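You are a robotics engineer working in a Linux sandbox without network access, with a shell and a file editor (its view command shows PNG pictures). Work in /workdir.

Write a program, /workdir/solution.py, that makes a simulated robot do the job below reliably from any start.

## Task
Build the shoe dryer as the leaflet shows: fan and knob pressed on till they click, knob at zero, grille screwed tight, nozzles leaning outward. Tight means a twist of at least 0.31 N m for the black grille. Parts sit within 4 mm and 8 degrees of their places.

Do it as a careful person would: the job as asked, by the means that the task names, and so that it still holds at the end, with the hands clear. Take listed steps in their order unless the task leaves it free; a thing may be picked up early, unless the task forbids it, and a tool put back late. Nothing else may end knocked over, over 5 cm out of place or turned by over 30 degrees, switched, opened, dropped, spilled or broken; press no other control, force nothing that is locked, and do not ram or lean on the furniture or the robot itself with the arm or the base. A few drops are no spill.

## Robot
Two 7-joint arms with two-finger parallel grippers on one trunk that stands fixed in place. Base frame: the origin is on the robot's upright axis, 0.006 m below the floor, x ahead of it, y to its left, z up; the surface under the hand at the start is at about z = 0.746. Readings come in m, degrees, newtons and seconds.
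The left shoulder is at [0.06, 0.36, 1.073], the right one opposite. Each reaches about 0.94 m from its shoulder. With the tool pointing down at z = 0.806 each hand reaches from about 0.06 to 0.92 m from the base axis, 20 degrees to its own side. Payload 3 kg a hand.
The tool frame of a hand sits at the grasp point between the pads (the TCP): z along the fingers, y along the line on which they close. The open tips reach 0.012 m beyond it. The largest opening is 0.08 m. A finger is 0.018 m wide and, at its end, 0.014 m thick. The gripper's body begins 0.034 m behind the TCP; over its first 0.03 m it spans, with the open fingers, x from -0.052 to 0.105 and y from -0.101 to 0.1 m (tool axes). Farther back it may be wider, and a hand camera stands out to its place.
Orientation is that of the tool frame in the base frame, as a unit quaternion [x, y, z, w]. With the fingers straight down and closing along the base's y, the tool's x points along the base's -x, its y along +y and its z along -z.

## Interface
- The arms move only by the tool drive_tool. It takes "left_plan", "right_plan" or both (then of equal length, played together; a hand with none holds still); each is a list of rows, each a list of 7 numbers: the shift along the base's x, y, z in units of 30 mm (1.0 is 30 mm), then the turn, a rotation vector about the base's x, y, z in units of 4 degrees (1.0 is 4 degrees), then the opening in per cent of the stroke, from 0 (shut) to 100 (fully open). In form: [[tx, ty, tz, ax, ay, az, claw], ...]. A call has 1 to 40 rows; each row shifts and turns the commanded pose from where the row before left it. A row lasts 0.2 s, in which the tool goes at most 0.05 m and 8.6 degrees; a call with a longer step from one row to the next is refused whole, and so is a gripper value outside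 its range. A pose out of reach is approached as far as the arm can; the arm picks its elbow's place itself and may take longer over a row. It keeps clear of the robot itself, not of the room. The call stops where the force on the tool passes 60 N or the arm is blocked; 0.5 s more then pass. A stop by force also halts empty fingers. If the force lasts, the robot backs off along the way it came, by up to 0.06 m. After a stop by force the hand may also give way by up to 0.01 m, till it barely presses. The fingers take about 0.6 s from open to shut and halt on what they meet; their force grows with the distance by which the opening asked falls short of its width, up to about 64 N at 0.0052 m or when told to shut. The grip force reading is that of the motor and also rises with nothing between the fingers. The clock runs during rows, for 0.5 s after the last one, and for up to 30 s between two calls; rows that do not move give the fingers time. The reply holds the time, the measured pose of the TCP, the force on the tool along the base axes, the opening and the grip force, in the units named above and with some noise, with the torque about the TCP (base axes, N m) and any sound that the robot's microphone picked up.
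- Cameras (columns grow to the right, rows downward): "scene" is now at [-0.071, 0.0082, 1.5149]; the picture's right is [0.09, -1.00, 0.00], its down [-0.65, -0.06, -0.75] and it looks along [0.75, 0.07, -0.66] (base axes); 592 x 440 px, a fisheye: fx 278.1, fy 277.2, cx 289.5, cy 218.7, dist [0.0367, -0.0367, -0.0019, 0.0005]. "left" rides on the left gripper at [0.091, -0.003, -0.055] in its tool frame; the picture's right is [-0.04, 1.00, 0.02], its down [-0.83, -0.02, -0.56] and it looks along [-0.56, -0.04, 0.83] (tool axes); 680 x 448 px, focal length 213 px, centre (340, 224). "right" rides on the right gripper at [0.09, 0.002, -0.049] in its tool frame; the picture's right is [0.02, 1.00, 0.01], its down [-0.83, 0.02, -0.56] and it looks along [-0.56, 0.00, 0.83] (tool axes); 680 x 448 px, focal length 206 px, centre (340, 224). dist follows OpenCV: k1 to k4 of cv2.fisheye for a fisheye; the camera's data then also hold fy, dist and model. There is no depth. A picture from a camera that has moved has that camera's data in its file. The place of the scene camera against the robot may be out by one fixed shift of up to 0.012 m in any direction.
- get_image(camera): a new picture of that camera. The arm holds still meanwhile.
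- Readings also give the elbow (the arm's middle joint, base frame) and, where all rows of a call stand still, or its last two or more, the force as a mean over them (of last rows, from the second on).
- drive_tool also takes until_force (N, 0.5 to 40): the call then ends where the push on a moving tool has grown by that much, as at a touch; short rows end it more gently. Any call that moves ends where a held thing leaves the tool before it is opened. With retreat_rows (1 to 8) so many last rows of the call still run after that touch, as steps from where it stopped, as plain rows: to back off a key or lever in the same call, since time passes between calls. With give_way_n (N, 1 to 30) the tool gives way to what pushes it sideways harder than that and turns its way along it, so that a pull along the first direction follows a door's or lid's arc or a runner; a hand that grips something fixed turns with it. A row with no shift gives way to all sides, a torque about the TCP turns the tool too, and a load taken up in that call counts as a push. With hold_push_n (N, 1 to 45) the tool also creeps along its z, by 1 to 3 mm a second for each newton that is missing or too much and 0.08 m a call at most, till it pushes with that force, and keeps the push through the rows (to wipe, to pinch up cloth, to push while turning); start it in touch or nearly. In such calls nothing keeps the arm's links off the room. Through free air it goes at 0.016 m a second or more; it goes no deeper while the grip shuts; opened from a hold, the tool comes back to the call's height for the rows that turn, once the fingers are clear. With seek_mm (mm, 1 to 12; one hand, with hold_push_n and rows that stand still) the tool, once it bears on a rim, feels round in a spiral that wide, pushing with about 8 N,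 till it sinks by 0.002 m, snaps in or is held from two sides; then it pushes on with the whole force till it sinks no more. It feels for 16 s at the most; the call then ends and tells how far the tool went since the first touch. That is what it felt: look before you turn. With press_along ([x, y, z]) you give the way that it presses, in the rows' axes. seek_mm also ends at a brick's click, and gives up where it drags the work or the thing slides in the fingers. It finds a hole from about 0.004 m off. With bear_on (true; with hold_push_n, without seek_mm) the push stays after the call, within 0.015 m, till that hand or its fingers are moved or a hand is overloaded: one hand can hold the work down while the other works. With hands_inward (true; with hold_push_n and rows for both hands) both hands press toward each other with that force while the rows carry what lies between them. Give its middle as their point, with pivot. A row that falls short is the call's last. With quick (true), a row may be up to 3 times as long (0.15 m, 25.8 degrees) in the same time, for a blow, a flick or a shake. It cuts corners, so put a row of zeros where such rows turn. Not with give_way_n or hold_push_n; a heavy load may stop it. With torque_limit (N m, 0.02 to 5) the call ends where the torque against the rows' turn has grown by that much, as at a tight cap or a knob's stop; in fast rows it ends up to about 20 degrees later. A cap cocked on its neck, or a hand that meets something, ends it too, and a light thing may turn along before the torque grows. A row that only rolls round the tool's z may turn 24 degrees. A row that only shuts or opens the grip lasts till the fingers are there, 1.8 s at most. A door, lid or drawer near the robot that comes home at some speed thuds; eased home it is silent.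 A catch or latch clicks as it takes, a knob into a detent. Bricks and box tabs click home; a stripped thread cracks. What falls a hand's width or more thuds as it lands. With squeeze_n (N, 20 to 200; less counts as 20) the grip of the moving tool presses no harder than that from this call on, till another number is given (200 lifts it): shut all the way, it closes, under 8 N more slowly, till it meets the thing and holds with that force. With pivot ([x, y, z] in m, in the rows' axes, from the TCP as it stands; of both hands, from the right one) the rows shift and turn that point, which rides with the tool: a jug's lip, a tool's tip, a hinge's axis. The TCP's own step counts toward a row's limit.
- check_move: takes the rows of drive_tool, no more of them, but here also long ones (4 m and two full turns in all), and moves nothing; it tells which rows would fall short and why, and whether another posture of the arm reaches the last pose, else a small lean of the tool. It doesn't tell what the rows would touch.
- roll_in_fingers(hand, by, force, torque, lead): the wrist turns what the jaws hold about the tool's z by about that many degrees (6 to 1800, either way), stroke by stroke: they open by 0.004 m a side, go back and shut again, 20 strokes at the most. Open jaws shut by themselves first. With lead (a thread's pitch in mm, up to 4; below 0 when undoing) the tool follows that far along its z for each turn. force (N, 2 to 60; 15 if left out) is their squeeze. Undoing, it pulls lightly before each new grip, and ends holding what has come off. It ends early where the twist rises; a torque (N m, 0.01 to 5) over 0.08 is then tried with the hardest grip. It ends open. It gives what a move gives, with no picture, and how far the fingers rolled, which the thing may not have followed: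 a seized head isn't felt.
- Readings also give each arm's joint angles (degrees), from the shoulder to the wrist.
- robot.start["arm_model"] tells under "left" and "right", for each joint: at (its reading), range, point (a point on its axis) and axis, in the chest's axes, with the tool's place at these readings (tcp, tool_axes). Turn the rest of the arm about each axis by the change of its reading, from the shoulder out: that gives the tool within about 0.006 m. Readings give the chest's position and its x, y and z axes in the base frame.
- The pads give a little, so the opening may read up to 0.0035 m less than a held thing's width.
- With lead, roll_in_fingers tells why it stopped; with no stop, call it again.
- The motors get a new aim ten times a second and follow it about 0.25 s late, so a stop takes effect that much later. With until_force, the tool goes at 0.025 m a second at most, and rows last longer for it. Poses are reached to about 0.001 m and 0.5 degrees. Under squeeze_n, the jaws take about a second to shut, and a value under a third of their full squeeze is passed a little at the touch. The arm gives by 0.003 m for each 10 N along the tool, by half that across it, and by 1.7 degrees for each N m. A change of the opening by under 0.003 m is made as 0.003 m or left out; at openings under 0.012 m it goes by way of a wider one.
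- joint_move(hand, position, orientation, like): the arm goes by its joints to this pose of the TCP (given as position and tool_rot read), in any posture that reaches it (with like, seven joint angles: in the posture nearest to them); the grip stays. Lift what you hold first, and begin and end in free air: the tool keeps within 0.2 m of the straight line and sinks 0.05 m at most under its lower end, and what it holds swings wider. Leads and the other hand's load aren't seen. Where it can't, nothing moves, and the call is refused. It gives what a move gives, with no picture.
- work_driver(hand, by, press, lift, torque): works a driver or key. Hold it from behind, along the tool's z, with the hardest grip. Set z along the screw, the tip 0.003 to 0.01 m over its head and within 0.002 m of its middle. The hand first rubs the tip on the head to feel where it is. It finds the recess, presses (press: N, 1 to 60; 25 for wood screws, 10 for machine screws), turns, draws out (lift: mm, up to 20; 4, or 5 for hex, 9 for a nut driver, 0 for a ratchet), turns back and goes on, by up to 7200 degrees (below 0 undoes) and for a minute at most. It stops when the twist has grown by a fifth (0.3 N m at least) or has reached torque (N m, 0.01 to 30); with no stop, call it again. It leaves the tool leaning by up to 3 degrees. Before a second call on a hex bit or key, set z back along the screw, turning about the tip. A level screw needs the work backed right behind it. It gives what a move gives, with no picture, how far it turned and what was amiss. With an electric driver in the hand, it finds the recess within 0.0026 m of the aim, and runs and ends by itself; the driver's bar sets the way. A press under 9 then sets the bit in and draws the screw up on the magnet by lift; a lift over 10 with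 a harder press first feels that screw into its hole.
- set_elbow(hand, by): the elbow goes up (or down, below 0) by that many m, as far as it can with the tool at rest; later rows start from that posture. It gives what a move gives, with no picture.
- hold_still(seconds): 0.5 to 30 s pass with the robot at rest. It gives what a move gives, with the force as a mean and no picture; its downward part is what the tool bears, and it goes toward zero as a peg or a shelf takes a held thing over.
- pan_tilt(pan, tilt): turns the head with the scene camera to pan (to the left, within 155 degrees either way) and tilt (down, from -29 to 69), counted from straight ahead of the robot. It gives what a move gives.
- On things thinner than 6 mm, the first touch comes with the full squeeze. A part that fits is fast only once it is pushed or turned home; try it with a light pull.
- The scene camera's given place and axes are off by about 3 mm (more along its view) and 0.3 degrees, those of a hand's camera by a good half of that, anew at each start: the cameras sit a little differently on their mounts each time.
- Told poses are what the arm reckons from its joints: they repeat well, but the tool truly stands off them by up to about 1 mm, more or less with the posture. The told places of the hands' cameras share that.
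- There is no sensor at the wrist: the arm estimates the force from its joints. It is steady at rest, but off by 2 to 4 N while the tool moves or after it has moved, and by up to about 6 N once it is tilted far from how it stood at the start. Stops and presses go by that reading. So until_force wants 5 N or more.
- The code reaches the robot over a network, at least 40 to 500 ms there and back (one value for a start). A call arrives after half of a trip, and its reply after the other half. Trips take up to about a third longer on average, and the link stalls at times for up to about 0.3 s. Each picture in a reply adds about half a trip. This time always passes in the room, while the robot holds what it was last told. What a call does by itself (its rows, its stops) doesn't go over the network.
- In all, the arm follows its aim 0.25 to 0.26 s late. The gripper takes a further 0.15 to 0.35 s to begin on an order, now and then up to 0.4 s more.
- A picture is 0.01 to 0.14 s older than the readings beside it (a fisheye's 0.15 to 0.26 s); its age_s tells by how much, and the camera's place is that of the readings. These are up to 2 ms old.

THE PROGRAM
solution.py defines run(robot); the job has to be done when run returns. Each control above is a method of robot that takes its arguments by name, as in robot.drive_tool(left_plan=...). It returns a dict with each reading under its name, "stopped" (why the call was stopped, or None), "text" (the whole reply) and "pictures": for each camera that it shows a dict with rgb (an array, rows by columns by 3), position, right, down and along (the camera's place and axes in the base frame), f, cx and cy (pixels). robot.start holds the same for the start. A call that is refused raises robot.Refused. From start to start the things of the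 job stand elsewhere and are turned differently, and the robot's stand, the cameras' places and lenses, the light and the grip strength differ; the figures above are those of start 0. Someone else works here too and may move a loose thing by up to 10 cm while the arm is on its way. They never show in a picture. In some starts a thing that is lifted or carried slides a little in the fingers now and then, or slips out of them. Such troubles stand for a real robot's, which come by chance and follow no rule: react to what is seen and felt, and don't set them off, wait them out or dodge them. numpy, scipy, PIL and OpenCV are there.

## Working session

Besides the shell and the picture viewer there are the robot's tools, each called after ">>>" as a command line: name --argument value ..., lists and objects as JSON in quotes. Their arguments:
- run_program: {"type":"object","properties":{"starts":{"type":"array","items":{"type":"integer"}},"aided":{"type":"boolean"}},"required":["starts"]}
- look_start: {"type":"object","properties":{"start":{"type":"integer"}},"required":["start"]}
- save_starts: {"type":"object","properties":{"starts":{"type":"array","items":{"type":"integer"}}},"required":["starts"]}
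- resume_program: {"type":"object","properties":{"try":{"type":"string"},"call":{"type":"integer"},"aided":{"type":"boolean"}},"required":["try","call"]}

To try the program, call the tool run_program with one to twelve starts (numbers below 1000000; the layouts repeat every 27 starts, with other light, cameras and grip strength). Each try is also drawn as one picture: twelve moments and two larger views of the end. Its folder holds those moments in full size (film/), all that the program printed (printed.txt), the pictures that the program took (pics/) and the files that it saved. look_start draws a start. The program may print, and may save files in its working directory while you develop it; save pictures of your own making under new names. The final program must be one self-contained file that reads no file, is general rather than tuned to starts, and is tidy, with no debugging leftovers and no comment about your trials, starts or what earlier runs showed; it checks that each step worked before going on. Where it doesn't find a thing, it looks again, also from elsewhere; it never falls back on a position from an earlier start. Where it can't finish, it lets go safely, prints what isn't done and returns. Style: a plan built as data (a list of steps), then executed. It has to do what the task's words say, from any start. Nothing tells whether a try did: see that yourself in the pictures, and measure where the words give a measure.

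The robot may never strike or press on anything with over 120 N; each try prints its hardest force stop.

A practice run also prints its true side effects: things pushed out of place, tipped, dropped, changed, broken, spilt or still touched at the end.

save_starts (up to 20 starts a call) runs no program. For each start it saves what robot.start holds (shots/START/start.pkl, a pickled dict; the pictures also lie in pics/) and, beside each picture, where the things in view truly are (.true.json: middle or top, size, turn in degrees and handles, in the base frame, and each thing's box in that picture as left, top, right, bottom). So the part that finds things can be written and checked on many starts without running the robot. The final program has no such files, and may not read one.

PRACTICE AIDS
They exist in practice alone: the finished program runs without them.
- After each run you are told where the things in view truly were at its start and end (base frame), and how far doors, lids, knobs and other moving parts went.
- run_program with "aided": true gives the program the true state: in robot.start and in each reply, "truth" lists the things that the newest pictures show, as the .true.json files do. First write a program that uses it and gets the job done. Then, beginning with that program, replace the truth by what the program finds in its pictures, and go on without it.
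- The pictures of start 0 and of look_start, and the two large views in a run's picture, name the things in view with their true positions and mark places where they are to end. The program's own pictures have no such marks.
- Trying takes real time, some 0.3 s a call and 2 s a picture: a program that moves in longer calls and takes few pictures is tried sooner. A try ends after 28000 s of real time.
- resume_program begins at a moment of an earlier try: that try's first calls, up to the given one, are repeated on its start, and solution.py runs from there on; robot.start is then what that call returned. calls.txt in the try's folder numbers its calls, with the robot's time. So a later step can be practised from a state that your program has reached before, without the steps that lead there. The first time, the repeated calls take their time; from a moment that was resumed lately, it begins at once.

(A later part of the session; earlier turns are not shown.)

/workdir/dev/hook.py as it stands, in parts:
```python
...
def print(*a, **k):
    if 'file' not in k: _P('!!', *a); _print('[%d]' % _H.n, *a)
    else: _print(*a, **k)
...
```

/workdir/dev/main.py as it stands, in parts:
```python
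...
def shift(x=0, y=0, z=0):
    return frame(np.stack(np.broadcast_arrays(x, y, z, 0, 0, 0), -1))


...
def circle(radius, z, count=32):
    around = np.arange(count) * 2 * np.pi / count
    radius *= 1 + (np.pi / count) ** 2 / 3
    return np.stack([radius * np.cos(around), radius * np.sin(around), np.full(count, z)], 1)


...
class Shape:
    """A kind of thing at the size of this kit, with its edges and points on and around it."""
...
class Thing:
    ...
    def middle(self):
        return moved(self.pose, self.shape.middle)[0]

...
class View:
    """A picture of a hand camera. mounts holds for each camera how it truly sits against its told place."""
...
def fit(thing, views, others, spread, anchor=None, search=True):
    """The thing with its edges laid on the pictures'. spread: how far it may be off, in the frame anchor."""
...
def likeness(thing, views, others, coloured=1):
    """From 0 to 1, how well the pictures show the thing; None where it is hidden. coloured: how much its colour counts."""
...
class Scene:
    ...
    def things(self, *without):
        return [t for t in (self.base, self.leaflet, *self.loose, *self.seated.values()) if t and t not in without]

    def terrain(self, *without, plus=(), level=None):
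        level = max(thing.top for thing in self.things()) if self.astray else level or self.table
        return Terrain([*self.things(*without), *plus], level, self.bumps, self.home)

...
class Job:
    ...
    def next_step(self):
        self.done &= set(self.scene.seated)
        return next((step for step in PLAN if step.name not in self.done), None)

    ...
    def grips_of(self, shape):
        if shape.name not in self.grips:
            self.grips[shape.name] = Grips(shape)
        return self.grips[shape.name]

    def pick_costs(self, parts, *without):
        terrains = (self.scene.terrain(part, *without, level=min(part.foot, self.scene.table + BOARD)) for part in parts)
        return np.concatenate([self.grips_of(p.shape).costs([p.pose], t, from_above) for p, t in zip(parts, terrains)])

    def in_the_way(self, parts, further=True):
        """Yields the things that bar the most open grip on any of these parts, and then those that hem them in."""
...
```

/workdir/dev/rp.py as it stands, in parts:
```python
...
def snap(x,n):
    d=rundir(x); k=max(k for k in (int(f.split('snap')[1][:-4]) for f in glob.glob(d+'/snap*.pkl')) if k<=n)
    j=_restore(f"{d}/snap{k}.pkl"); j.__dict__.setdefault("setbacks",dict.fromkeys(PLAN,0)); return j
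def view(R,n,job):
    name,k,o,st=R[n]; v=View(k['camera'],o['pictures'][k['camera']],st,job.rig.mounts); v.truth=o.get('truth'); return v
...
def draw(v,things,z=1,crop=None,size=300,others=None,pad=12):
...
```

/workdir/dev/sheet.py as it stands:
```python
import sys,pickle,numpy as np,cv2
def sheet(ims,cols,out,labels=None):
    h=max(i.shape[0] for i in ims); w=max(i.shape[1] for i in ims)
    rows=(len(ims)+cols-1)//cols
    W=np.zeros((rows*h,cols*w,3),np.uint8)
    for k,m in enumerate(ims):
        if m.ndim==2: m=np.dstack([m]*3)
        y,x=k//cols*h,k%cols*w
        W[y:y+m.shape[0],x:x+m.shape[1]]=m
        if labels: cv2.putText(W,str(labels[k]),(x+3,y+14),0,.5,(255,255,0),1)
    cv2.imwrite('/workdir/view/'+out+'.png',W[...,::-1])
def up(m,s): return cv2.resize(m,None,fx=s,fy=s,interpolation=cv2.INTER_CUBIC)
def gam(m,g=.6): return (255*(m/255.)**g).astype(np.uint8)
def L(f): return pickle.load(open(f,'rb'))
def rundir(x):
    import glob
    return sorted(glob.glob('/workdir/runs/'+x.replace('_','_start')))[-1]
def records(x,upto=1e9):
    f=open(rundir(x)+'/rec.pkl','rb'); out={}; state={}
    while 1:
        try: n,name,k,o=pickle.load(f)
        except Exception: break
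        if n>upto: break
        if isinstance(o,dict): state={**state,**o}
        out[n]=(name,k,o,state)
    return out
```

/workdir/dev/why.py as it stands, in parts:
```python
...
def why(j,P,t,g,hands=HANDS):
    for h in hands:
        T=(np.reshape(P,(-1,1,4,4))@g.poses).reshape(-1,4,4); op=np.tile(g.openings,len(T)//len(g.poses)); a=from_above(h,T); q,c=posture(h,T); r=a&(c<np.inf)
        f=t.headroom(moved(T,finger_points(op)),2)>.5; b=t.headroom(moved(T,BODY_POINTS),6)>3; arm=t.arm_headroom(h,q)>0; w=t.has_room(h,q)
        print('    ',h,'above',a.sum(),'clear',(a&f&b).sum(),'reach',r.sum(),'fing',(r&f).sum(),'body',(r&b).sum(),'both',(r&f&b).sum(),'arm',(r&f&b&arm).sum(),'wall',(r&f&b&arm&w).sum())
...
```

```bash
cd /workdir && sed -n 1,235p src/p2.py
```

```text
# -------------------------------------------------------------------------------------------------------- vision

HANDS = ("left", "right")


def tool_pose(reading, hand):
    turned = Rotation.from_quat(reading[hand + "_tool_rot"]).as_rotvec(degrees=True)
    return frame([*np.multiply(reading[hand + "_position"], 1000), *turned])


def gripper_faces(opening):
    """The fingers and the gripper's body in the tool frame, a little oversize: what they hide from a camera."""
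    finger = loft([oblong(-13, 13, 8, 29, -38), oblong(-12, 12, 12, 28, -20), oblong(-11, 11, 4, 18, -8),
                   oblong(-11, 11, 1.5, 18, -7), oblong(-11, 11, 1.5, 16, 14)]) + (0, opening / 2, 0)
    return np.concatenate([finger, finger * (-1, -1, 1), block(-21, 21, -102, 102, -70, -33)])


def ramp(value, start, end):
    return np.clip((value - start) / (end - start), 0, 1)


def closed(image, size):
    return cv2.morphologyEx(image, cv2.MORPH_CLOSE, np.ones((size, size)))


class View:
    """A picture of a hand camera. mounts holds for each camera how it truly sits against its told place."""

    def __init__(self, hand, picture, reading, mounts):
        self.hand, self.mounts, self.rgb = hand, mounts, np.asarray(picture["rgb"])
        axes = Rotation.from_matrix(np.transpose([picture[key] for key in ("right", "down", "along")]))
        self.told = frame([*np.multiply(picture["position"], 1000), *axes.as_rotvec(degrees=True)])
        self.focus, self.centre = picture["f"], np.array([picture["cx"], picture["cy"]]) - 0.5
        self.light = cv2.GaussianBlur((self.rgb.astype(np.float32) / 255) ** 2.2, (0, 0), 0.6)
        self.tool, self.opening = tool_pose(reading, hand), reading[hand + "_gripper_width"] * 1000
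        self.grippers = np.concatenate([moved(tool_pose(reading, h), gripper_faces(reading[h + "_gripper_width"] * 1000))
                                        for h in HANDS])

    @property
    def inward(self):
        """From the base frame to the camera's."""
        return inv(self.told @ self.mounts[self.hand])

    def pixel(self, points):
        return self.centre + self.focus * points[..., :2] / np.maximum(points[..., 2:], 0.1)

    def shows(self, points):
        return (abs(self.pixel(points) - self.centre) < self.centre - 4).all(-1) & (points[..., 2] > 15)

    def sample(self, image, points):
        column, row = np.moveaxis(np.clip(self.pixel(points) + 0.5, 0, 2 * self.centre).astype(int), -1, 0)
        return image[row, column]

    def visible(self, points, things):
        """Which of these points in the camera's frame neither the things nor the grippers hide."""
        seen = self.shows(points)
        if seen.any():
            faces = moved(self.inward, np.concatenate([self.grippers] + [moved(t.pose, t.shape.faces) for t in things]))
            spots, corners = self.pixel(points[seen]), self.pixel(faces)
            faces = faces[((corners.max(1) >= spots.min(0)) & (corners.min(1) <= spots.max(0))).all(1)]
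            cones = inv(faces[np.linalg.det(faces) < -1e-3]).astype(np.float32)
            rays = (points[seen] * (1 - 1.2 / norm(points[seen], axis=1, keepdims=True))).astype(np.float32)
            a, b, c = (rays @ cones[:, :, k].T for k in range(3))
            seen[seen] = ~((a > 0) & (b > 0) & (c > 0) & (a + b + c > 1)).any(1)
        return seen

    def covered(self, things):
        """The pixels that these things and the grippers take up."""
        mask = np.zeros(self.rgb.shape[:2], np.uint8)
        inward = self.inward
        for points in [*moved(inward, self.grippers), *(moved(inward @ t.pose, t.shape.corners) for t in things)]:
            if (points[:, 2] > 5).sum() > 2:
                cv2.fillConvexPoly(mask, cv2.convexHull(self.pixel(points[points[:, 2] > 5]).round().astype(np.int32)), 1)
        return cv2.dilate(mask, np.ones((3, 3))) > 0

    @cached_property
    def grain(self):
        shade = np.log(self.light.mean(2) + 0.002)
        return np.clip(cv2.GaussianBlur(shade, (0, 0), 1) - cv2.GaussianBlur(shade, (0, 0), 2.5), -0.012, 0.012)

    @cached_property
    def colours(self):
        """How well each pixel has each colour, with the fingers as white and the wood as the measure of brightness."""
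        image = np.log(cv2.GaussianBlur(self.rgb.astype(np.float32), (0, 0), 0.8) + 6)
        fingers = lattice(9, np.outer((-1, 1), self.opening / 2 + np.arange(17, 23)).ravel(), range(-28, -16))
        white = np.median(self.sample(image, moved(self.inward @ self.tool, fingers)), 0)
        red, green, blue = np.moveaxis(image - white, -1, 0)
        warm = red - blue
        wood = warm >= np.clip(0.12, *np.percentile(warm, (45, 85)))
        tint = max(0.12, np.median(warm[wood]))
        dark, pale = red - np.median(red[wood]), blue - np.median(blue[wood])
        plain = ramp(warm, 0.8 * tint + 0.02, 0.45 * tint + 0.02) * ramp(green - red, 0.25, 0.12)
        sunk = red - closed(red, 45)
        black = ramp(dark + 1.5 * sunk - 0.6 * plain, -0.7, -1.4) * ramp(green - red, 0.3, 0.15)
        printed = ramp(cv2.morphologyEx(green, cv2.MORPH_GRADIENT, np.ones((13, 13))), 0.2, 0.4)
        reddish = red - green - 0.1 * (green - blue)
        return {"teal": ramp(green - red, 0.15, 0.35) * ramp(blue - green - 0.5 * (green - red), 0.05, -0.05),
                "blue": ramp(blue - green, 0.08, 0.18) * ramp(blue - red, 0.2, 0.35),
                "orange": ramp(reddish, 0.28, 0.45),
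                "yellow": ramp(warm - tint, 0.25, 0.55) * ramp(reddish, 0.45, 0.3),
                "white": plain * ramp(pale, -0.3, 0.05),
                "paper": closed(plain * printed * ramp(pale, -0.1, 0.25), 21),
                "grey": plain * ramp(dark, -0.1, -0.35),
                "black": closed(black, 5)}


class Outline:
    """Points along the visible edges of a thing, and the edges that the picture has across each of them."""

    def __init__(self, thing, view, others, reach):
        shape, self.view = thing.shape, view
        pose = view.inward @ thing.pose
        ends = moved(pose, shape.edges)
        facing = np.einsum("ekj,ej->ek", shape.flanks @ pose[:3, :3].T, ends[:, 0]) < 0
        ends = ends[((facing[:, 0] != facing[:, 1]) | (shape.sharp & facing[:, 0])) & (ends[..., 2] > 15).all(1)]
        runs = view.pixel(ends[:, 1]) - view.pixel(ends[:, 0])
        lengths = np.clip(norm(runs, axis=1), 1e-9, 600)
        marks = np.arange(1, lengths.sum() - 1, max(2.5, lengths.sum() / 1500))
        edge = np.searchsorted(np.cumsum(lengths), marks)
        left = ((np.cumsum(lengths)[edge] - marks) / lengths[edge])[:, None]
        points = ends[edge, 0] * left + ends[edge, 1] * (1 - left)
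        seen = view.visible(points, [thing, *others])
        self.points, along = points[seen], runs[edge[seen]]
        if not len(self.points):
            return
        along /= norm(along, axis=1, keepdims=True)
        across = along[:, ::-1] * (1, -1)
        depth = self.points[:, 2:]
        self.slope = np.hstack([across, -(across * self.points[:, :2]).sum(1, keepdims=True) / depth]) * view.focus / depth
        self.zoom = view.focus / np.median(depth)
        self.reach = int(np.clip(reach * self.zoom + 3, 4, 40))
        steps = np.arange(-self.reach - 1, self.reach + 1.1, 0.5)
        lines = view.pixel(self.points)[:, None] + across[:, None] * steps[:, None]
        strips = [cv2.remap(view.light, (lines + k * along[:, None]).astype(np.float32), None, cv2.INTER_CUBIC,
                            borderMode=cv2.BORDER_REPLICATE) for k in (-1, 0, 1)]
        light = sum(strips) / 3
        rise = norm(light[:, 2:] - light[:, :-2], axis=2)
        before, here, after = rise[:, :-2], rise[:, 1:-1], rise[:, 2:]
        peak = (here >= before) & (here > after)
        askew = norm(strips[2] - strips[0], axis=2)[:, 2:-2] / 2
        contrast = (here - askew) / (abs(light[:, 2:-2]).mean(2) + 0.004) ** 0.7
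        self.strength = peak * np.sqrt(ramp(contrast, 0.03, 0.25))
        self.offset = steps[2:-2] + peak * 0.25 * (after - before) / np.maximum(2 * here - before - after, 1e-9)

    def motion(self, anchor):
        """Pixels that each point goes across its edge for each mm and degree of a change in the frame anchor."""
        to_anchor = inv(self.view.inward @ anchor)
        slope = self.slope @ to_anchor[:3, :3].T
        return np.hstack([slope, np.radians(np.cross(moved(to_anchor, self.points), slope))])

    def swelling(self, middle):
        """Pixels that each point goes across its edge as the thing grows about this middle."""
        return (self.slope * (self.points - moved(self.view.inward, middle))).sum(1, keepdims=True)

    def pull(self, expected, blur):
        """For each point, the weight of the picture's edges near the expected offset and their mean offset."""
        weights = self.strength * np.exp(-0.5 * ((self.offset - expected[:, None]) / blur) ** 2)
        total = weights.sum(1) + 1e-9
        return total / (total + 0.3), (weights * self.offset).sum(1) / total

    def merit(self, expected, blur):
        """How much edge each column of expected offsets meets."""
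        kernel = np.exp(-0.5 * (np.arange(-12, 13) / 2 / blur) ** 2)[None]
        response = np.minimum(cv2.filter2D(self.strength, -1, kernel, borderType=cv2.BORDER_CONSTANT), 1)
        response[:, [0, -1]] = 0
        index = np.clip(2 * (expected + self.reach) + 0.5, 0, response.shape[1] - 1).astype(int)
        return np.take_along_axis(response, index, 1).sum(0)


def outlines(thing, views, others, reach):
    found = [Outline(thing, view, others, reach) for view in views]
    return [outline for outline in found if len(outline.points) > 8]


def best_guess(lines, motions, spread):
    """The change within the spread that puts the outlines on the most edge, by a search that narrows down."""
    guesses, count = np.zeros((1, 6)), sum(map(len, motions))
    for width, brood, blur in ((1, 1500, 1.6), (0.4, 40, 1.3), (0.2, 30, 1), (0.08, 30, 0.7)):
        guesses = np.concatenate([guesses, np.repeat(guesses, brood, 0)])
        guesses[len(guesses) // (brood + 1):] += RANDOM.normal(0, width * spread, (len(guesses) // (brood + 1) * brood, 6))
        merit = sum(line.merit(motion @ guesses.T, blur) for line, motion in zip(lines, motions)) / count
        guesses = guesses[np.argsort(0.002 * ((guesses / spread) ** 2).sum(1) - merit)[:12]]
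    return guesses[0]


def least_squares(lines, motions, change, spread, prior, blurs):
    for blur in blurs:
        weights, offsets = np.hstack([line.pull(motion @ change, blur) for line, motion in zip(lines, motions)])
        rows = np.concatenate(motions)
        change = np.linalg.solve(rows.T * weights @ rows + np.diag(spread ** -2.0),
                                 rows.T @ (weights * offsets) + prior / spread ** 2)
    return change


def fit(thing, views, others, spread, anchor=None, search=True):
    """The thing with its edges laid on the pictures'. spread: how far it may be off, in the frame anchor."""
    anchor = shift(*thing.middle) if anchor is None else anchor
    spread, total = np.maximum(spread, 1e-3), np.zeros(6)
    fitted = Thing(thing.shape, thing.pose)
    for wide in (search, False):
        reach = 2.5 * (spread[:3].max() + np.radians(spread[3:].max()) * thing.shape.radius / 2)
        lines = outlines(fitted, views, others, reach if wide else 1)
        if not lines:
            break
        motions = [line.motion(anchor) for line in lines]
        change = best_guess(lines, motions, spread) if wide else np.zeros(6)
        motions = [np.hstack([motion, line.swelling(fitted.middle)]) for line, motion in zip(lines, motions)]
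        change = least_squares(lines, motions, np.append(change, 0), np.append(0.7 * spread, 0.3 / thing.shape.radius),
                               np.append(-total, 0), (1.2, 1, 0.8, 0.6, 0.5, 0.5))[:6]
        fitted.pose = anchor @ frame(change) @ inv(anchor) @ fitted.pose
        total += change
    return fitted


def likeness(thing, views, others, coloured=1):
    """From 0 to 1, how well the pictures show the thing; None where it is hidden. coloured: how much its colour counts."""
    lines = outlines(thing, views, others, 0)
    if sum(len(line.points) for line in lines) <= 0.3 * sum(len(line.points) for line in outlines(thing, views, [], 0)):
        return None
    edges = np.concatenate([(line.strength * np.exp(-line.offset ** 2 / max(1, line.zoom))).max(1) for line in lines])
    colour = [[0.5]]
    for view in (line.view for line in lines if coloured):
        points = moved(view.inward @ thing.pose, thing.shape.skin[:400])
        colour.append(view.sample(view.colours[thing.shape.kind.colour], points[view.visible(points, [thing, *others])]))
    return edges.mean() * (1 - coloured * ramp(np.concatenate(colour).mean(), 0.5, 0.05))


def marking(thing, views, others):
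    """How clearly the light and the dark marks of the thing are where they belong; 0 where they are hidden."""
    total, marks = 0, np.array(thing.shape.kind.marks) * thing.shape.scale
    for view in views:
        pose = view.inward @ thing.pose
        points = moved(pose, marks)
```

```bash
cd /workdir/dev && cat > t1.py <<'E'
from rp import *
j=snap('063_140',225); R=records('063_140',260); s=j.scene
g=[t for t in s.loose if t.shape.name=='grille'][0]
ims=[];lab=[]
for n in (210,221,224):
    v=view(R,n,j); ims.append(v.rgb.copy()); ims.append(draw(v,[g])); lab+=[str(n)]*2
    print(n,likeness(g,[v],s.things(g),0),likeness(g,[v],s.things(g),.5),v.rgb.mean())
sheet(ims,2,'a',lab)
E
python3 t1.py
```

```text
210 0.5084251376773159 0.5084251376773159 92.68503917191877
221 0.18559222096746608 0.18559222096746608 54.533135285364146
224 0.08463625239672357 0.08463625239672357 49.673806241246496
```

View /workdir/view/a.png

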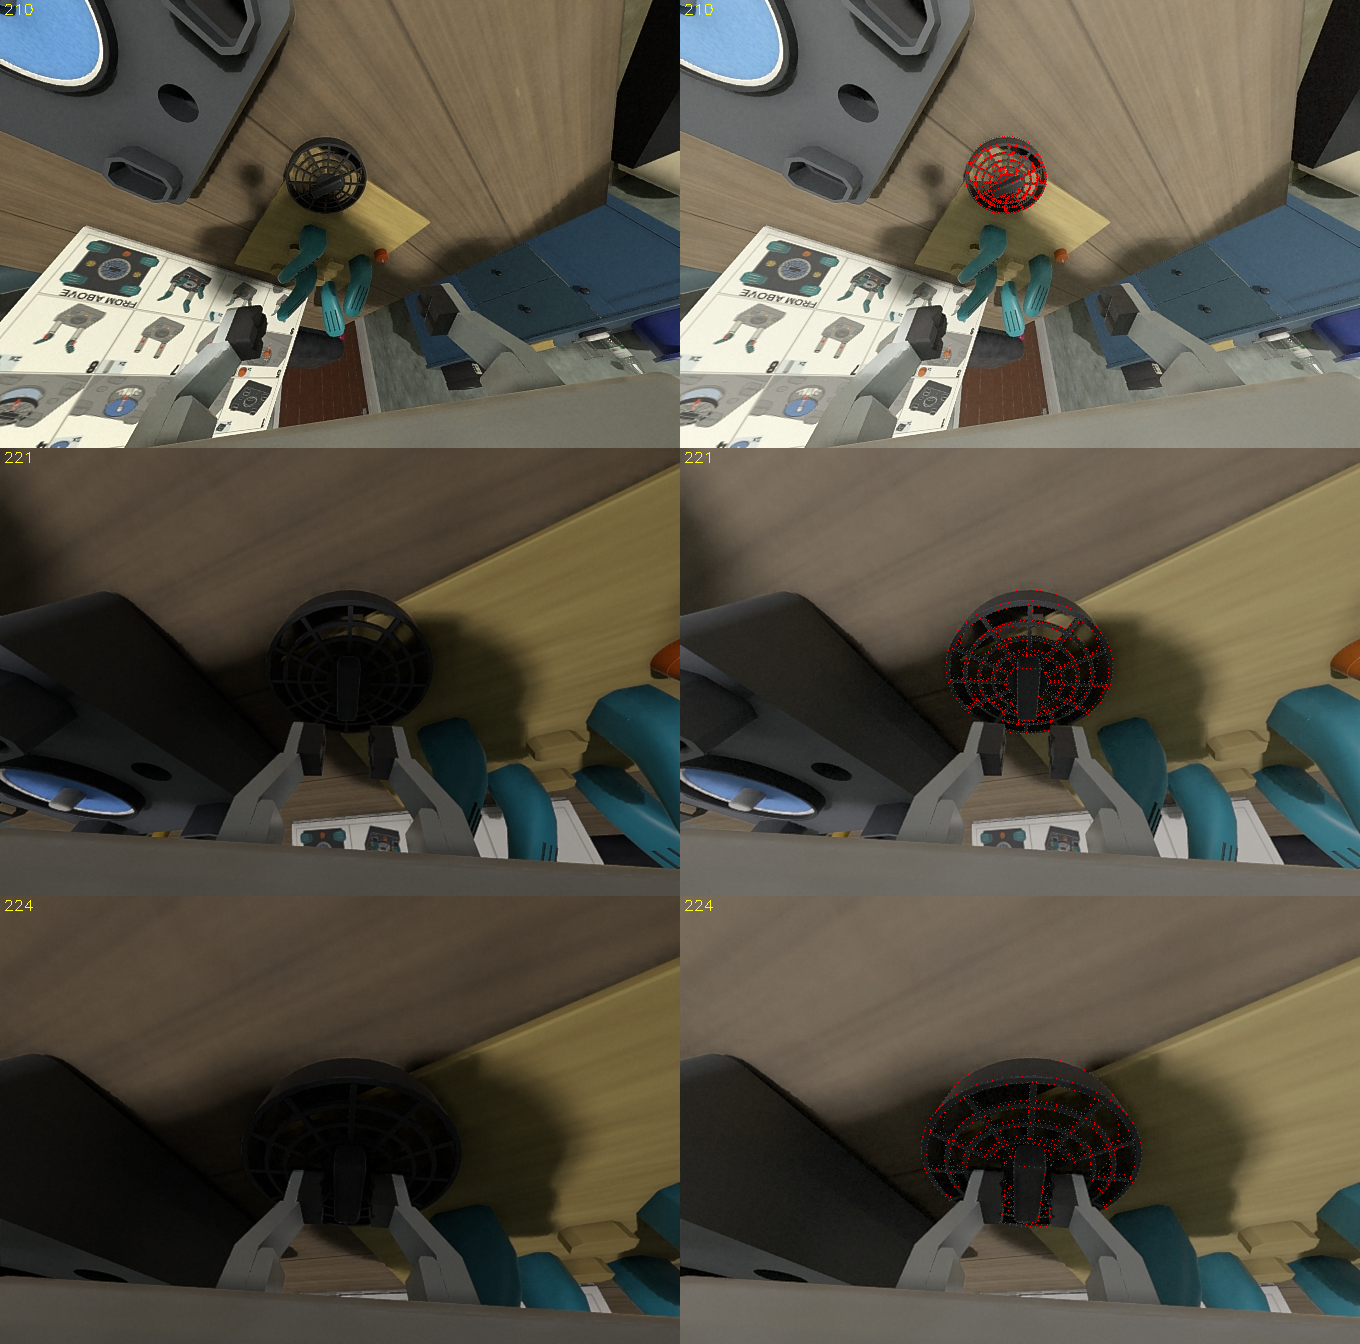

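```bash
cd /workdir/dev && sed -n 235,365p ../src/p2.py && cat sheet.py
```

```text
        points = moved(pose, marks)
        seen = view.visible(points.reshape(-1, 3), [thing, *others]).reshape(marks.shape[:3])
        shown = seen.mean(2).min(1) > 0.5
        if shown.any():
            shade = np.log(view.sample(view.light[..., 1], points[shown]) + 0.002)
            light, dark = np.average(shade, 2, seen[shown]).T
            spot = points[seen].mean(0)
            squarely = max(0, abs(pose[:3, 2] @ spot) / norm(spot) - 0.2)
            total += ((light - dark).max() - 0.12) * squarely * min(1, (250 / spot[2]) ** 2)
    return total


def ground_stays(part, before, after):
    """From 0 to 1, how clearly the wood grain around the part's foot is in the same place in both views."""
    ground = part.pose[:3, 3] * (1, 1, 0) + lattice(range(-60, 61), range(-60, 61), part.foot)
    old, new = (moved(view.inward, ground) for view in (before, after))
    bare = cv2.erode(np.uint8(~before.covered([part])), np.ones((13, 13))) > 0
    telling = (before.shows(old) & before.shows(new) & before.sample(bare, old) & before.sample(bare, new)
               & (norm(before.pixel(old) - before.pixel(new), axis=1) > 2))
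    if telling.sum() < 500:
        return 0
    return max(0, np.corrcoef(before.sample(before.grain, old[telling]), after.sample(after.grain, new[telling]))[0, 1])


def twins(thing, turns):
    return [thing] + [Thing(thing.shape, thing.pose @ thing.shape.about_middle(turn(*vector))) for vector in turns]


def as_marked(thing, views, others, bias):
    """The thing, turned so that its marks are where the pictures show them."""
    turns = thing.shape.kind.told_apart
    thing = max(twins(thing, turns), key=lambda twin: marking(twin, views, others) + bias(twin)) if turns else thing
    return fit(thing, views, others, (0.3, 0.3, 0.3, 0, 0, 6), thing.pose) if thing.shape.name == "knob" else thing


def calibrate(base, views, others):
    """The base with its true size and pose. Corrects the mounts of the cameras so that all views agree on it."""
    spread = np.array([3, 3, 3, 0.05, 0.05, 1, 0.03] + [2, 2, 3, 0.25, 0.25, 0.25] * 2)
    mounts = views[0].mounts
    for blurs in ((2.5, 2.5, 2, 2, 1.5, 1.5), (1.5, 1.2, 1, 1, 0.8, 0.8), (0.7, 0.6, 0.5, 0.5)):
        lines, motions = outlines(base, views, others, 5), []
        for line in lines:
            motion = np.zeros((len(line.points), 19))
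            motion[:, :7] = np.hstack([line.motion(base.pose), line.swelling(base.pose[:3, 3])])
            first = 7 + 6 * HANDS.index(line.view.hand)
            motion[:, first:first + 6] = -line.motion(inv(line.view.inward))
            motions.append(motion)
        level = np.degrees(np.cross((0, 0, 1), base.pose[2, :3]))
        prior = np.concatenate([np.zeros(3), level, [0], *(way(mounts[hand], np.eye(4)) for hand in HANDS)])
        change = least_squares(lines, motions, np.zeros(19), spread, prior, blurs)
        base = Thing(Shape("base", base.shape.scale * (1 + change[6])), base.pose @ frame(change[:6]))
        for hand, correction in zip(HANDS, change[7:].reshape(2, 6)):
            mounts[hand] = mounts[hand] @ frame(correction)
    return base


def sightings(shape, views, known, area, levels, tumbled=False):
    """Poses over the area and on one of the levels at which all views show the shape's colour, the best first."""
    plain = ("white", "paper", "grey", "black")
    confusing = [t for t in known if t.shape.kind.colour in (plain if shape.kind.colour in plain else shape.kind.colour)]
    evidence = []
    for view in views:
        colour = view.colours[shape.kind.colour]
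        weight = np.where(view.covered(known), colour, 1) * ~view.covered(confusing)
        weight[[0, -1]] = weight[:, [0, -1]] = 0
        evidence.append(np.dstack([colour * weight, weight]))

    def filled(points):
        total = sum(view.sample(image, moved(view.inward, points.reshape(-1, 3))) for view, image in zip(views, evidence))
        return ((total[:, 0] / (total[:, 1] + 0.5)) ** 3).reshape(points.shape[:-1])

    def dropped(poses, level):
        poses[:, 2, 3] = level - (poses[:, 2, :3] @ shape.corners.T).min(1)
        return poses, filled(moved(poses, shape.core)).mean(1) - filled(moved(poses, shape.halo)).mean(1)

    count, kept, brood = 1440, 24, 12
    seeds = lattice(*(np.arange(low, high, 7) for low, high in area), min(levels) + np.array([15, 40, 75]))
    chance = filled(seeds) ** 2 + 1e-12
    seeds = seeds[RANDOM.choice(len(seeds), count, p=chance / chance.sum())]
    rests = RANDOM.normal(0, 90, (count, 3)) if tumbled else np.resize(shape.kind.rests, (count, 3))
    poses = shift(*seeds.T) @ turn(z=shape.kind.swing * RANDOM.uniform(-1, 1, count)) @ turn(*rests.T) @ shift(*-shape.middle)
    level = RANDOM.choice(levels, count)
    poses, merit = dropped(poses, level)
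    best = merit.reshape(-1, kept).argmax(0) * kept + np.arange(kept)
    poses, level = poses[best], np.repeat(level[best], brood)
    for width in (1, 1, 0.7, 0.5, 0.35, 0.25, 0.15):
        spread = width * np.array([shape.radius / 7, shape.radius / 7, 0, 20 * tumbled, 20 * tumbled, 25])
        changes = RANDOM.normal(0, spread, (kept, brood, 6))
        changes[:, 0] = 0
        middles = shift(*moved(poses, shape.middle[None]).T).swapaxes(0, 1)
        poses, merit = dropped((middles @ frame(changes) @ inv(middles) @ poses[:, None]).reshape(-1, 4, 4), level)
        best = merit.reshape(kept, brood).argmax(1) + brood * np.arange(kept)
        poses, merit = poses[best], merit[best]
    found = []
    for k in np.argsort(-merit):
        body = moved(poses[k], shape.core)
        if merit[k] > max(0.03, 0.4 * merit.max()) and all(
                cKDTree(moved(t.pose, shape.skin[:1500])).query(body)[0].mean() > shape.radius / 12 for t in found):
            found.append(Thing(shape, poses[k]))
    return found


def levelled(thing):
    """The thing tipped about its middle into the nearest way in which it rests on a table."""
    ups = turn(*np.transpose(thing.shape.kind.rests))[:, 2, :3] @ thing.pose[:3, :3].T
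    up = max((*ups, *-ups), key=lambda axis: axis[2])
    tip = np.cross(up, (0, 0, 1))
    tip *= angle(up, np.eye(3)[2]) / (norm(tip) + 1e-12) * (up[2] > 0.98)
    return Thing(thing.shape, shift(*thing.middle) @ turn(*tip) @ shift(*-thing.middle) @ thing.pose)


def recognise(guess, views, others, spread):
    """The best fit near a guess, of all the turns in which the thing looks alike, and its likeness."""
    shape = guess.shape
    views = sorted((v for v in views if v.shows(moved(v.inward, guess.middle))[0]),
                   key=lambda v: norm(v.told[:3, 3] - guess.middle))[:5]
    others = [t for t in others if norm(t.middle - guess.middle) < t.shape.radius + shape.radius + 120]

    def best_of(things):
        return max(((likeness(thing, views, others) or 0, thing) for thing in things), key=lambda pair: pair[0])

    first = fit(guess, views, others, spread)
    thing = best_of([first] + [fit(twin, views, others, spread) for twin in twins(first, shape.kind.alike)])[1]
    thing = as_marked(thing, views, others, lambda twin: 0.2 * twin.pose[2, 2])
    score, thing = best_of([thing, fit(thing, views, others, np.divide(spread, 2))])
    flat_score, flat = best_of([fit(levelled(thing), views, others, (1, 1, 1, 0, 0, 3), search=False)])
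    tipped = norm(way(thing.pose, flat.pose)[3:5]) > 3.5 and score > flat_score + 0.04
    return (0.85 * score, thing) if tipped else (max(score, flat_score), flat)
import sys,pickle,numpy as np,cv2
def sheet(ims,cols,out,labels=None):
    h=max(i.shape[0] for i in ims); w=max(i.shape[1] for i in ims)
    rows=(len(ims)+cols-1)//cols
    W=np.zeros((rows*h,cols*w,3),np.uint8)
    for k,m in enumerate(ims):
        if m.ndim==2: m=np.dstack([m]*3)
        y,x=k//cols*h,k%cols*w
        W[y:y+m.shape[0],x:x+m.shape[1]]=m
        if labels: cv2.putText(W,str(labels[k]),(x+3,y+14),0,.5,(255,255,0),1)
    cv2.imwrite('/workdir/view/'+out+'.png',W[...,::-1])
def up(m,s): return cv2.resize(m,None,fx=s,fy=s,interpolation=cv2.INTER_CUBIC)
def gam(m,g=.6): return (255*(m/255.)**g).astype(np.uint8)
def L(f): return pickle.load(open(f,'rb'))
def rundir(x):
    import glob
    return sorted(glob.glob('/workdir/runs/'+x.replace('_','_start')))[-1]
def records(x,upto=1e9):
    f=open(rundir(x)+'/rec.pkl','rb'); out={}; state={}
    while 1:
        try: n,name,k,o=pickle.load(f)
        except Exception: break
        if n>upto: break
        if isinstance(o,dict): state={**state,**o}
        out[n]=(name,k,o,state)
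    return out
```

```bash
cd /workdir/dev && cat > t2.py <<'E'
import glob,re,numpy as np,cv2
rows=[]
for f in sorted(glob.glob('/workdir/runs/0[456]*_start*/log.txt')):
    x=f.split('/')[3]
    if x[:3] not in ('046','049','051','058','063'): continue
    lo={}; n=None
    for l in open(f):
        w=l.split()
        if len(w)>2 and w[1]=='img': n=int(w[0]); ctx=w[3]
        m=re.match(r'\s+follow (grille|short duct|base) ([\d.]+)',l)
        if m and 'watch' in ctx and ('LOST' not in l or x=='063_start140'): lo.setdefault(m[1],[]).append((float(m[2]),n))
        m=re.match(r'\s+held (grille|short duct) ([\d.]+)',l)
        if m: lo.setdefault('h'+m[1],[]).append((float(m[2]),n))
    rows.append((min(lo['grille']),x,{k:min(v) for k,v in sorted(lo.items())}))
for r in sorted(rows)[:16]: print(r[1],r[2])
for k in ('base','short duct','hgrille','hshort duct'): print(k,sorted((r[2][k][0],r[1][:3]+'_'+r[1][9:],r[2][k][1]) for r in rows if k in r[2])[:7])
E
python3 t2.py
```

```text
063_start140 {'base': (0.42, 72), 'grille': (0.07, 493)}
063_start144 {'base': (0.46, 300), 'grille': (0.19, 115), 'hgrille': (0.26, 118), 'hshort duct': (0.28, 452), 'short duct': (0.27, 456)}
063_start139 {'base': (0.34, 73), 'grille': (0.22, 159), 'hgrille': (0.24, 162), 'hshort duct': (0.25, 628), 'short duct': (0.3, 608)}
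051_start117 {'base': (0.43, 388), 'grille': (0.22, 216), 'hgrille': (0.18, 220), 'hshort duct': (0.27, 519), 'short duct': (0.25, 525)}
049_start86 {'base': (0.29, 73), 'grille': (0.23, 224), 'hgrille': (0.25, 228), 'hshort duct': (0.32, 685), 'short duct': (0.36, 677)}
049_start87 {'base': (0.28, 402), 'grille': (0.25, 181), 'hgrille': (0.18, 152), 'hshort duct': (0.57, 525), 'short duct': (0.29, 616)}
049_start84 {'base': (0.39, 602), 'grille': (0.26, 500), 'hgrille': (0.41, 473), 'hshort duct': (0.32, 839), 'short duct': (0.36, 820)}
058_start1008 {'base': (0.42, 432), 'grille': (0.27, 120), 'hgrille': (0.27, 123), 'hshort duct': (0.35, 432), 'short duct': (0.24, 1572)}
049_start90 {'base': (0.45, 545), 'grille': (0.28, 146), 'hgrille': (0.24, 149), 'hshort duct': (0.35, 451), 'short duct': (0.22, 539)}
051_start120 {'base': (0.37, 598), 'grille': (0.28, 152), 'hgrille': (0.57, 124), 'hshort duct': (0.23, 528), 'short duct': (0.27, 532)}
049_start83 {'base': (0.39, 62), 'grille': (0.28, 244), 'hgrille': (0.37, 196), 'hshort duct': (0.36, 741), 'short duct': (0.3, 747)}
049_start105 {'base': (0.43, 328), 'grille': (0.3, 147), 'hgrille': (0.29, 151)}
063_start143 {'base': (0.38, 585), 'grille': (0.31, 206), 'hgrille': (0.41, 178), 'hshort duct': (0.48, 553), 'short duct': (0.45, 532)}
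051_start113 {'base': (0.39, 703), 'grille': (0.32, 210), 'hgrille': (0.38, 176), 'hshort duct': (0.33, 703), 'short duct': (0.36, 707)}
049_start81 {'base': (0.49, 395), 'grille': (0.33, 116), 'hgrille': (0.38, 119), 'hshort duct': (0.38, 469), 'short duct': (0.44, 527)}
063_start142 {'base': (0.45, 683), 'grille': (0.33, 136), 'hgrille': (0.37, 139), 'hshort duct': (0.39, 625), 'short duct': (0.36, 605)}
base [(0.28, '049_87', 402), (0.29, '049_86', 73), (0.31, '051_125', 525), (0.32, '051_122', 821), (0.34, '046_93', 752), (0.34, '063_139', 73), (0.35, '058_1076', 818)]
short duct [(0.19, '051_122', 732), (0.22, '049_90', 539), (0.23, '046_95', 541), (0.23, '063_146', 525), (0.24, '058_1008', 1572), (0.24, '058_1120', 551), (0.25, '051_117', 525)]
hgrille [(0.18, '049_87', 152), (0.18, '051_117', 220), (0.24, '049_90', 149), (0.24, '063_139', 162), (0.25, '049_86', 228), (0.26, '063_144', 118), (0.27, '058_1008', 123)]
hshort duct [(0.15, '046_103', 532), (0.21, '046_93', 592), (0.23, '051_120', 528), (0.24, '046_102', 647), (0.24, '046_96', 492), (0.25, '051_122', 728), (0.25, '063_139', 628)]
```

```bash
cd /workdir/dev && cat > t3.py <<'E'
from rp import *
import rp
cases=[('063_140',224,'grille'),('063_140',493,'grille'),('063_140',195,'grille'),('063_144',115,'grille'),('063_139',159,'grille'),('051_117',216,'grille'),('049_86',224,'grille'),('049_87',152,'grille'),('049_90',146,'grille'),('063_142',136,'grille'),
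('049_90',539,'short duct'),('046_95',541,'short duct'),('063_146',525,'short duct'),('051_117',525,'short duct'),('049_87',402,'base'),('049_86',73,'base'),('063_140',72,'base')]
out=[]
for x,n,k in cases:
    j=snap(x,n-1); R=records(x,n); s=j.scene; v=view(R,n,j)
    t=min((t for t in s.things() if t.shape.name==k),key=lambda t:norm(t.middle-v.tool[:3,3]))
    out.append((x,n,k,v.__dict__,t.pose,t.shape.scale,[(o.shape.name,o.shape.scale,o.pose) for o in s.things(t,s.leaflet) if norm(o.middle-t.middle)<200]))
pickle.dump(out,open('dark.pkl','wb'))
E
python3 t3.py; cat > t4.py <<'E'
from rp import *
src=open('main.py').read(); cls=src[src.index('class Outline'):src.index('def outlines')]
import rp
old="contrast = (here - askew) / (abs(light[:, 2:-2]).mean(2) + 0.004) ** 0.7"
V={'A':old,'B':old.replace('0.004','0.001'),'D':"contrast = 0.75*(here - askew) / (abs(light[:, 2:-2]).mean(2) + 0.002) ** 0.85",
'E':"contrast = 0.68*(here - askew) / (abs(light[:, 2:-2]).mean(2) + 0.001) ** 0.9"}
sh={}
def S(n,s):
    if (n,s) not in sh: sh[n,s]=Shape(n,s)
    return sh[n,s]
for x,n,k,vd,pose,sc,oth in L('dark.pkl'):
    v=View.__new__(View); v.__dict__.update(vd); t=Thing(S(k,sc),pose); oth=[Thing(S(a,b),c) for a,b,c in oth]
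    g=v.rgb[...,1].astype(np.float32); d=g-cv2.GaussianBlur(g,(0,0),1.5); noise=np.median(abs(d[g<np.percentile(g,20)]))*1.5
    line='%s %d %s mean %.0f noise %.1f'%(x,n,k,v.rgb.mean(),noise)
    sp=(2.5,2.5,.6,.3,.3,4)
    for name,code in V.items():
        exec(cls.replace(old,code),rp.__dict__)
        tr=likeness(fit(t,[v],oth,sp),[v],oth,0) or 0
        fl=[likeness(fit(Thing(t.shape,shift(*o)@t.pose),[v],oth,sp),[v],oth,0) or 0 for o in circle(25,0,6)]
        line+=' | %s %.2f/%.2f'%(name,tr,np.mean(fl))
    print(line,flush=True)
E
python3 t4.py
```

```text
Traceback (most recent call last):
  File "/workdir/dev/t3.py", line 8, in <module>
    t=min((t for t in s.things() if t.shape.name==k),key=lambda t:norm(t.middle-v.tool[:3,3]))
ValueError: min() iterable argument is empty
Traceback (most recent call last):
  File "/workdir/dev/t4.py", line 11, in <module>
    for x,n,k,vd,pose,sc,oth in L('dark.pkl'):
                                ~^^^^^^^^^^^^
  File "/workdir/dev/sheet.py", line 14, in L
    def L(f): return pickle.load(open(f,'rb'))
                                 ~~~~^^^^^^^^
FileNotFoundError: [Errno 2] No such file or directory: 'dark.pkl'
```

```bash
cd /workdir/dev && sed -i "s/^    t=min((t for t in s.things()/    if not any(t.shape.name==k for t in s.things()): continue\n&/" t3.py && python3 t3.py && python3 t4.py
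```

```text
063_140 224 grille mean 50 noise 1.0 | A 0.10/0.02 | B 0.21/0.04 | D 0.26/0.05 | E 0.40/0.10
063_140 493 grille mean 46 noise 1.0 | A 0.07/0.02 | B 0.16/0.03 | D 0.21/0.04 | E 0.35/0.08
063_140 195 grille mean 51 noise 1.1 | A 0.09/0.02 | B 0.22/0.04 | D 0.28/0.06 | E 0.44/0.11
063_144 115 grille mean 65 noise 1.8 | A 0.19/0.05 | B 0.28/0.08 | D 0.35/0.11 | E 0.45/0.16
063_139 159 grille mean 46 noise 2.0 | A 0.22/0.07 | B 0.27/0.09 | D 0.30/0.11 | E 0.38/0.16
051_117 216 grille mean 65 noise 2.7 | A 0.21/0.06 | B 0.30/0.10 | D 0.37/0.14 | E 0.47/0.20
049_86 224 grille mean 86 noise 0.9 | A 0.23/0.04 | B 0.36/0.08 | D 0.43/0.10 | E 0.55/0.14
049_87 152 grille mean 80 noise 1.7 | A 0.01/0.01 | B 0.01/0.01 | D 0.02/0.01 | E 0.01/0.01
049_90 146 grille mean 68 noise 1.2 | A 0.28/0.05 | B 0.37/0.08 | D 0.45/0.10 | E 0.53/0.15
063_142 136 grille mean 51 noise 1.5 | A 0.32/0.09 | B 0.42/0.12 | D 0.48/0.14 | E 0.56/0.19
049_90 539 short duct mean 105 noise 1.7 | A 0.09/0.09 | B 0.10/0.10 | D 0.13/0.11 | E 0.14/0.12
046_95 541 short duct mean 95 noise 1.6 | A 0.47/0.16 | B 0.50/0.17 | D 0.54/0.19 | E 0.57/0.20
063_146 525 short duct mean 81 noise 1.6 | A 0.52/0.20 | B 0.54/0.21 | D 0.56/0.22 | E 0.58/0.23
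051_117 525 short duct mean 81 noise 2.8 | A 0.00/0.03 | B 0.00/0.03 | D 0.00/0.04 | E 0.00/0.04
049_87 402 base mean 72 noise 1.6 | A 0.31/0.05 | B 0.33/0.07 | D 0.41/0.09 | E 0.46/0.11
```

```bash
cd /workdir/dev && cat why.py | head -30; grep -n "nozzle" -B1 -A8 ../src/p1.py | sed -n '/def nozzle/,$p' | head -90; grep -h "ROUTE nozzle \[9" ../runs/*_start{4,31,58,85,112,139}/log.txt 2>/dev/null | sort | uniq | cut -c1-140
```

```text
"""why.py RUN_S CALL: explains the routing at a snapshot"""
from rp import *
from rp import _H
np.set_printoptions(precision=0,suppress=True)
def why(j,P,t,g,hands=HANDS):
    for h in hands:
        T=(np.reshape(P,(-1,1,4,4))@g.poses).reshape(-1,4,4); op=np.tile(g.openings,len(T)//len(g.poses)); a=from_above(h,T); q,c=posture(h,T); r=a&(c<np.inf)
        f=t.headroom(moved(T,finger_points(op)),2)>.5; b=t.headroom(moved(T,BODY_POINTS),6)>3; arm=t.arm_headroom(h,q)>0; w=t.has_room(h,q)
        print('    ',h,'above',a.sum(),'clear',(a&f&b).sum(),'reach',r.sum(),'fing',(r&f).sum(),'body',(r&b).sum(),'both',(r&f&b).sum(),'arm',(r&f&b&arm).sum(),'wall',(r&f&b&arm&w).sum())
if __name__=='__main__':
    j=snap(sys.argv[1],int(sys.argv[2])); sc=j.scene; st=j.next_step(); g=j.grips_of(sc.shapes[st.kind])
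    print(st.name,'base',sc.base.middle,'leaflet',sc.leaflet and sc.leaflet.pose[:3,3],'bumps',len(sc.bumps)); print(*[f'{t.shape.name[:5]}{t.middle}' for t in sc.loose]); why(j,sc.seat(st,st.turns),sc.terrain(),g)
    for p in sc.loose:
        if p.shape.name==st.kind:
            print('  ',p.middle,j.pick_costs([p]).min()); why(j,p.pose,sc.terrain(p,level=min(p.foot,sc.table+8)),g)
            print('   way',[(t.shape.name,t.middle,j.pick_costs([t]).min().round(1)) for t in j.in_the_way([p])])
199:def nozzle_faces():
200-    sections = [(-0.4, 22, 0, 22.9, 17.6), (0.9, 33, 6, 20.2, 17.8), (4.4, 43.9, 14, 17.3, 18.8),
201-                (10.6, 55.7, 24, 13.2, 21.2), (19.7, 68.6, 32, 11.2, 22.9), (29.7, 81.5, 36, 9.3, 23),
202-                (39.2, 92.1, 38, 7, 21.3), (44.4, 98.6, 40, 6, 15.9), (45.9, 101.9, 40, 3, 10.5)]
203-    ring = circle(1, 0, 20).round(9)
204-    ring = np.sign(ring) * abs(ring / ring.max()) ** 0.51
205-    mouth, collar = (19.4, 14.4, 6), (22.5, 17.5, 7.8)
206-    return [loft([octagon(*mouth, 19.5), octagon(*mouth, 0), octagon(*collar, 0), octagon(*collar, 22)]),
207-            loft([moved(shift(x, 0, z) @ turn(y=lean), ring * (a, b, 0)) for x, z, lean, a, b in sections])]
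--
246-    "leaflet": Kind("paper", leaflet_faces(), swing=30),
247:    "nozzle": Kind("teal", nozzle_faces(), (UPRIGHT, UPRIGHT, (0, -131, 0), (0, 75, 0), (87, 0, 0), (-87, 0, 0)),
248-                   hollow=True,
249-                   holds=(((25, 0, 76), 46, 12, ACROSS, 0), ((31, 0, 83), 46, 5, ACROSS, 1), ((17, 0, 65), 45, 7, ACROSS, 0.7),
250-                          ((0.5, 0, 28), 35.4, 12, ACROSS, 0), ((0, 0, 12), 35, 8, ACROSS, 0.5),
251-                          ((0, 0, 12), 45, 8, spun(90, 270), 0.5), ((22, 0, 71.5), 24, 8, spun(90, 270, lean=35), 1.5),
252-                          *(((27, y, 78), 19.6, 6, spun(a, lean=36), 2.5) for y, a in product((-8, 8), (90, 270))))),
253-    "filter": Kind("blue", filter_faces(), holds=(((0, 0, 11), 16, 4.5, ALL_ROUND, 0),)),
254-    "knob": Kind("orange", knob_faces(), (UPRIGHT, (90, 0, 0), OVERTURNED),
255-                 marks=((POINTER, POINTER * (12, 1, 1)), (circle(7.5, 0, 14), circle(1.2, 0, 14))),
  ROUTE nozzle [920.4 134.2 791. ] pick left g454 lean55 set_down left g454 lean55
  ROUTE nozzle [920.4 134.8 792.4] pick left g483 lean58 set_down left g483 lean58
  ROUTE nozzle [920.5 134.6 792.4] pick left g480 lean55 set_down left g480 lean55
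  ROUTE nozzle [920.7 134.5 791.7] pick left g483 lean58 set_down left g483 lean58
  ROUTE nozzle [920.8 136.  791.6] pick left g485 lean66 set_down left g485 lean66
  ROUTE nozzle [920.9 133.9 791.6] pick left g453 lean55 set_down left g453 lean55
  ROUTE nozzle [920.9 134.  789.3] pick left g482 lean55 set_down left g482 lean55
  ROUTE nozzle [920.9 134.5 791.6] pick left g485 lean58 set_down left g485 lean58
  ROUTE nozzle [921.  134.  791.7] pick left g486 lean55 set_down left g486 lean55
  ROUTE nozzle [921.1 135.8 791.7] pick left g482 lean62 set_down left g482 lean62
  ROUTE nozzle [934.3 240.4 790.9] pick left g646 lean46 insert left g646 lean46
  ROUTE nozzle [934.8 242.5 788.6] pick left g481 lean55 set_down left g481 lean55
  ROUTE nozzle [934.9 241.7 791.7] pick left g644 lean46 insert left g644 lean45
  ROUTE nozzle [935.  242.1 790.9] pick left g483 lean55 set_down left g483 lean55
  ROUTE nozzle [935.1 242.1 791. ] pick left g483 lean55 set_down left g483 lean55
  ROUTE nozzle [935.4 240.9 791.2] pick left g481 lean55 set_down left g481 lean55
  ROUTE nozzle [935.6 241.2 791.1] pick left g646 lean48 insert left g646 lean48
  ROUTE nozzle [936.1 240.4 790.1] pick left g481 lean55 set_down left g481 lean55
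```

```bash
cd /workdir/dev && grep "STEP" ../runs/063_start139/log.txt | sed -n 7,17p; cat > t1.py <<'E'
from why import *
import re
calls=[int(l.split('call ')[1].split()[0]) for l in open(rundir('063_139')+'/log.txt') if l.startswith('== STEP')]
for c in (calls[7],calls[8],calls[13]):
    j=snap('063_139',c); sc=j.scene; print(c,j.next_step().name,sc.base.middle,sc.table,sc.base.shape.scale,[(t.shape.name[:4],t.middle) for t in sc.loose])
    for p in sc.loose:
        if p.shape.name=='nozzle' and p.middle[0]>900:
            g=j.grips_of(p.shape); print(p.middle,np.degrees(np.arctan2(p.pose[1,0],p.pose[0,0])),j.pick_costs([p]).min()); why(j,p.pose,sc.terrain(p,level=min(p.foot,sc.table+8)),g,['left'])
            print('   way',[(t.shape.name,t.middle,j.pick_costs([t]).min().round(1)) for t in j.in_the_way([p])])
E
python3 t1.py; grep "ROUTE\|!!" ../runs/051_start112/log.txt | cut -c1-120
```

```text
== STEP second cartridge 0 call 323 t 500.0 cpu 89
== STEP first long duct 0 call 368 t 561.2 cpu 99
== STEP second long duct 0 call 498 t 758.5 cpu 112
== STEP first high nozzle 0 call 521 t 784.0 cpu 114
== STEP second high nozzle 0 call 546 t 813.0 cpu 116
== STEP first short duct 0 call 577 t 855.9 cpu 118
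== STEP second short duct 0 call 608 t 893.4 cpu 120
== STEP first low nozzle 0 call 632 t 925.1 cpu 121
== STEP second low nozzle 0 call 688 t 1003.9 cpu 133
== STEP second low nozzle 1 call 688 t 1003.9 cpu 135
== STEP second low nozzle 2 call 702 t 1029.0 cpu 141
368 first long duct [724. -75. 775.] 733.4293018085626 0.9596808439218962 [('nozz', array([921., 136., 792.])), ('nozz', array([863., 252., 792.])), ('nozz', array([936., 242., 792.])), ('long', array([ 768., -287.,  809.])), ('long', array([ 769., -391.,  809.])), ('shor', array([ 825., -321.,  780.])), ('shor', array([ 696., -412.,  780.])), ('nozz', array([529., 122., 783.]))]
[921. 136. 792.] -98.67357952602225 inf
     left above 316 clear 124 reach 36 fing 36 body 1 both 1 arm 1 wall 1
   way [('base', array([724., -75., 775.]), np.float64(0.1))]
[936. 242. 792.] 82.7051138355565 inf
     left above 316 clear 111 reach 33 fing 33 body 0 both 0 arm 0 wall 0
   way [('nozzle', array([863., 252., 792.]), np.float64(2.0))]
498 second long duct [693. -63. 775.] 733.4293018085626 0.9596808439218962 [('nozz', array([919., 135., 791.])), ('nozz', array([935., 242., 791.])), ('long', array([ 769., -391.,  809.])), ('shor', array([ 825., -321.,  780.])), ('shor', array([ 696., -412.,  780.])), ('nozz', array([529., 122., 783.])), ('nozz', array([486., -21., 784.]))]
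[919. 135. 791.] -102.06857294680404 4.403311460865839
     left above 312 clear 130 reach 40 fing 40 body 4 both 4 arm 4 wall 4
   way []
[935. 242. 791.] 81.74912287904931 2.3660631711363687
     left above 312 clear 180 reach 33 fing 33 body 25 both 25 arm 25 wall 25
   way []
632 first low nozzle [693. -62. 775.] 733.4293018085626 0.9596808439218962 [('nozz', array([919., 135., 791.])), ('nozz', array([935., 242., 791.]))]
[919. 135. 791.] -102.06857294680404 inf
     left above 312 clear 103 reach 40 fing 40 body 0 both 0 arm 0 wall 0
   way []
[935. 242. 791.] 81.74912287904931 2.3660631711363687
     left above 312 clear 180 reach 33 fing 33 body 25 both 25 arm 25 wall 25
   way []
  ROUTE base [749.4 -87.6 774.6] draw right g34 lean0
  ROUTE fan [ 620.5 -289.7  754.2] pick right g127 lean0 insert right g127 lean0
  ROUTE filter [721.5 333.4 750.2] pick left g44 lean0 insert left g44 lean0
  ROUTE grille [661.  117.  755.3] pick left g21 lean6 insert left g21 lean0
  ROUTE nozzle [797.9 154.6 791.5] pick left g53 lean0 set_down left g53 lean0
  ROUTE knob [803.6 221.5 750.2] pick left g159 lean20 insert left g159 lean20
  ROUTE cartridge [ 558.7 -380.2  765. ] pick right g310 lean0 insert right g310 lean0
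  ROUTE cartridge [ 645.3 -480.2  745.5] pick right g101 lean20 set_down right g101 lean70
  ROUTE cartridge [491.  -18.3 757.5] pick right g310 lean0 insert right g310 lean0
  ROUTE nozzle [920.4 134.8 792.4] pick left g483 lean58 set_down left g483 lean58
  ROUTE long duct [ 768.4 -391.   809.1] pick right g57 lean10 insert right g57 lean10
  ROUTE long duct [ 767.7 -286.8  808.3] pick right g19 lean0 insert right g19 lean0
  ROUTE nozzle [527.4 126.7 783.6] pick right g53 lean0 insert right g53 lean0
  ROUTE nozzle [ 426.6 -158.2  783.8] pick right g12 lean20 insert right g12 lean20
  ROUTE short duct [ 695.1 -411.9  779.7] pick right g156 lean0 insert right g156 lean0
  ROUTE short duct [ 824.2 -320.4  779.5] pick right g385 lean20 insert right g385 lean20
  ROUTE nozzle [862.  251.4 791.5] pick left g647 lean39 set_down left g647 lean39
  ROUTE nozzle [462.  -12.7 783.3] pick left g16 lean0 insert left g16 lean0
  ROUTE nozzle [934.9 241.7 791.7] pick left g644 lean46 insert left g644 lean45
!! The shoe dryer is built.
!! time 1019.9 cpu 112
```

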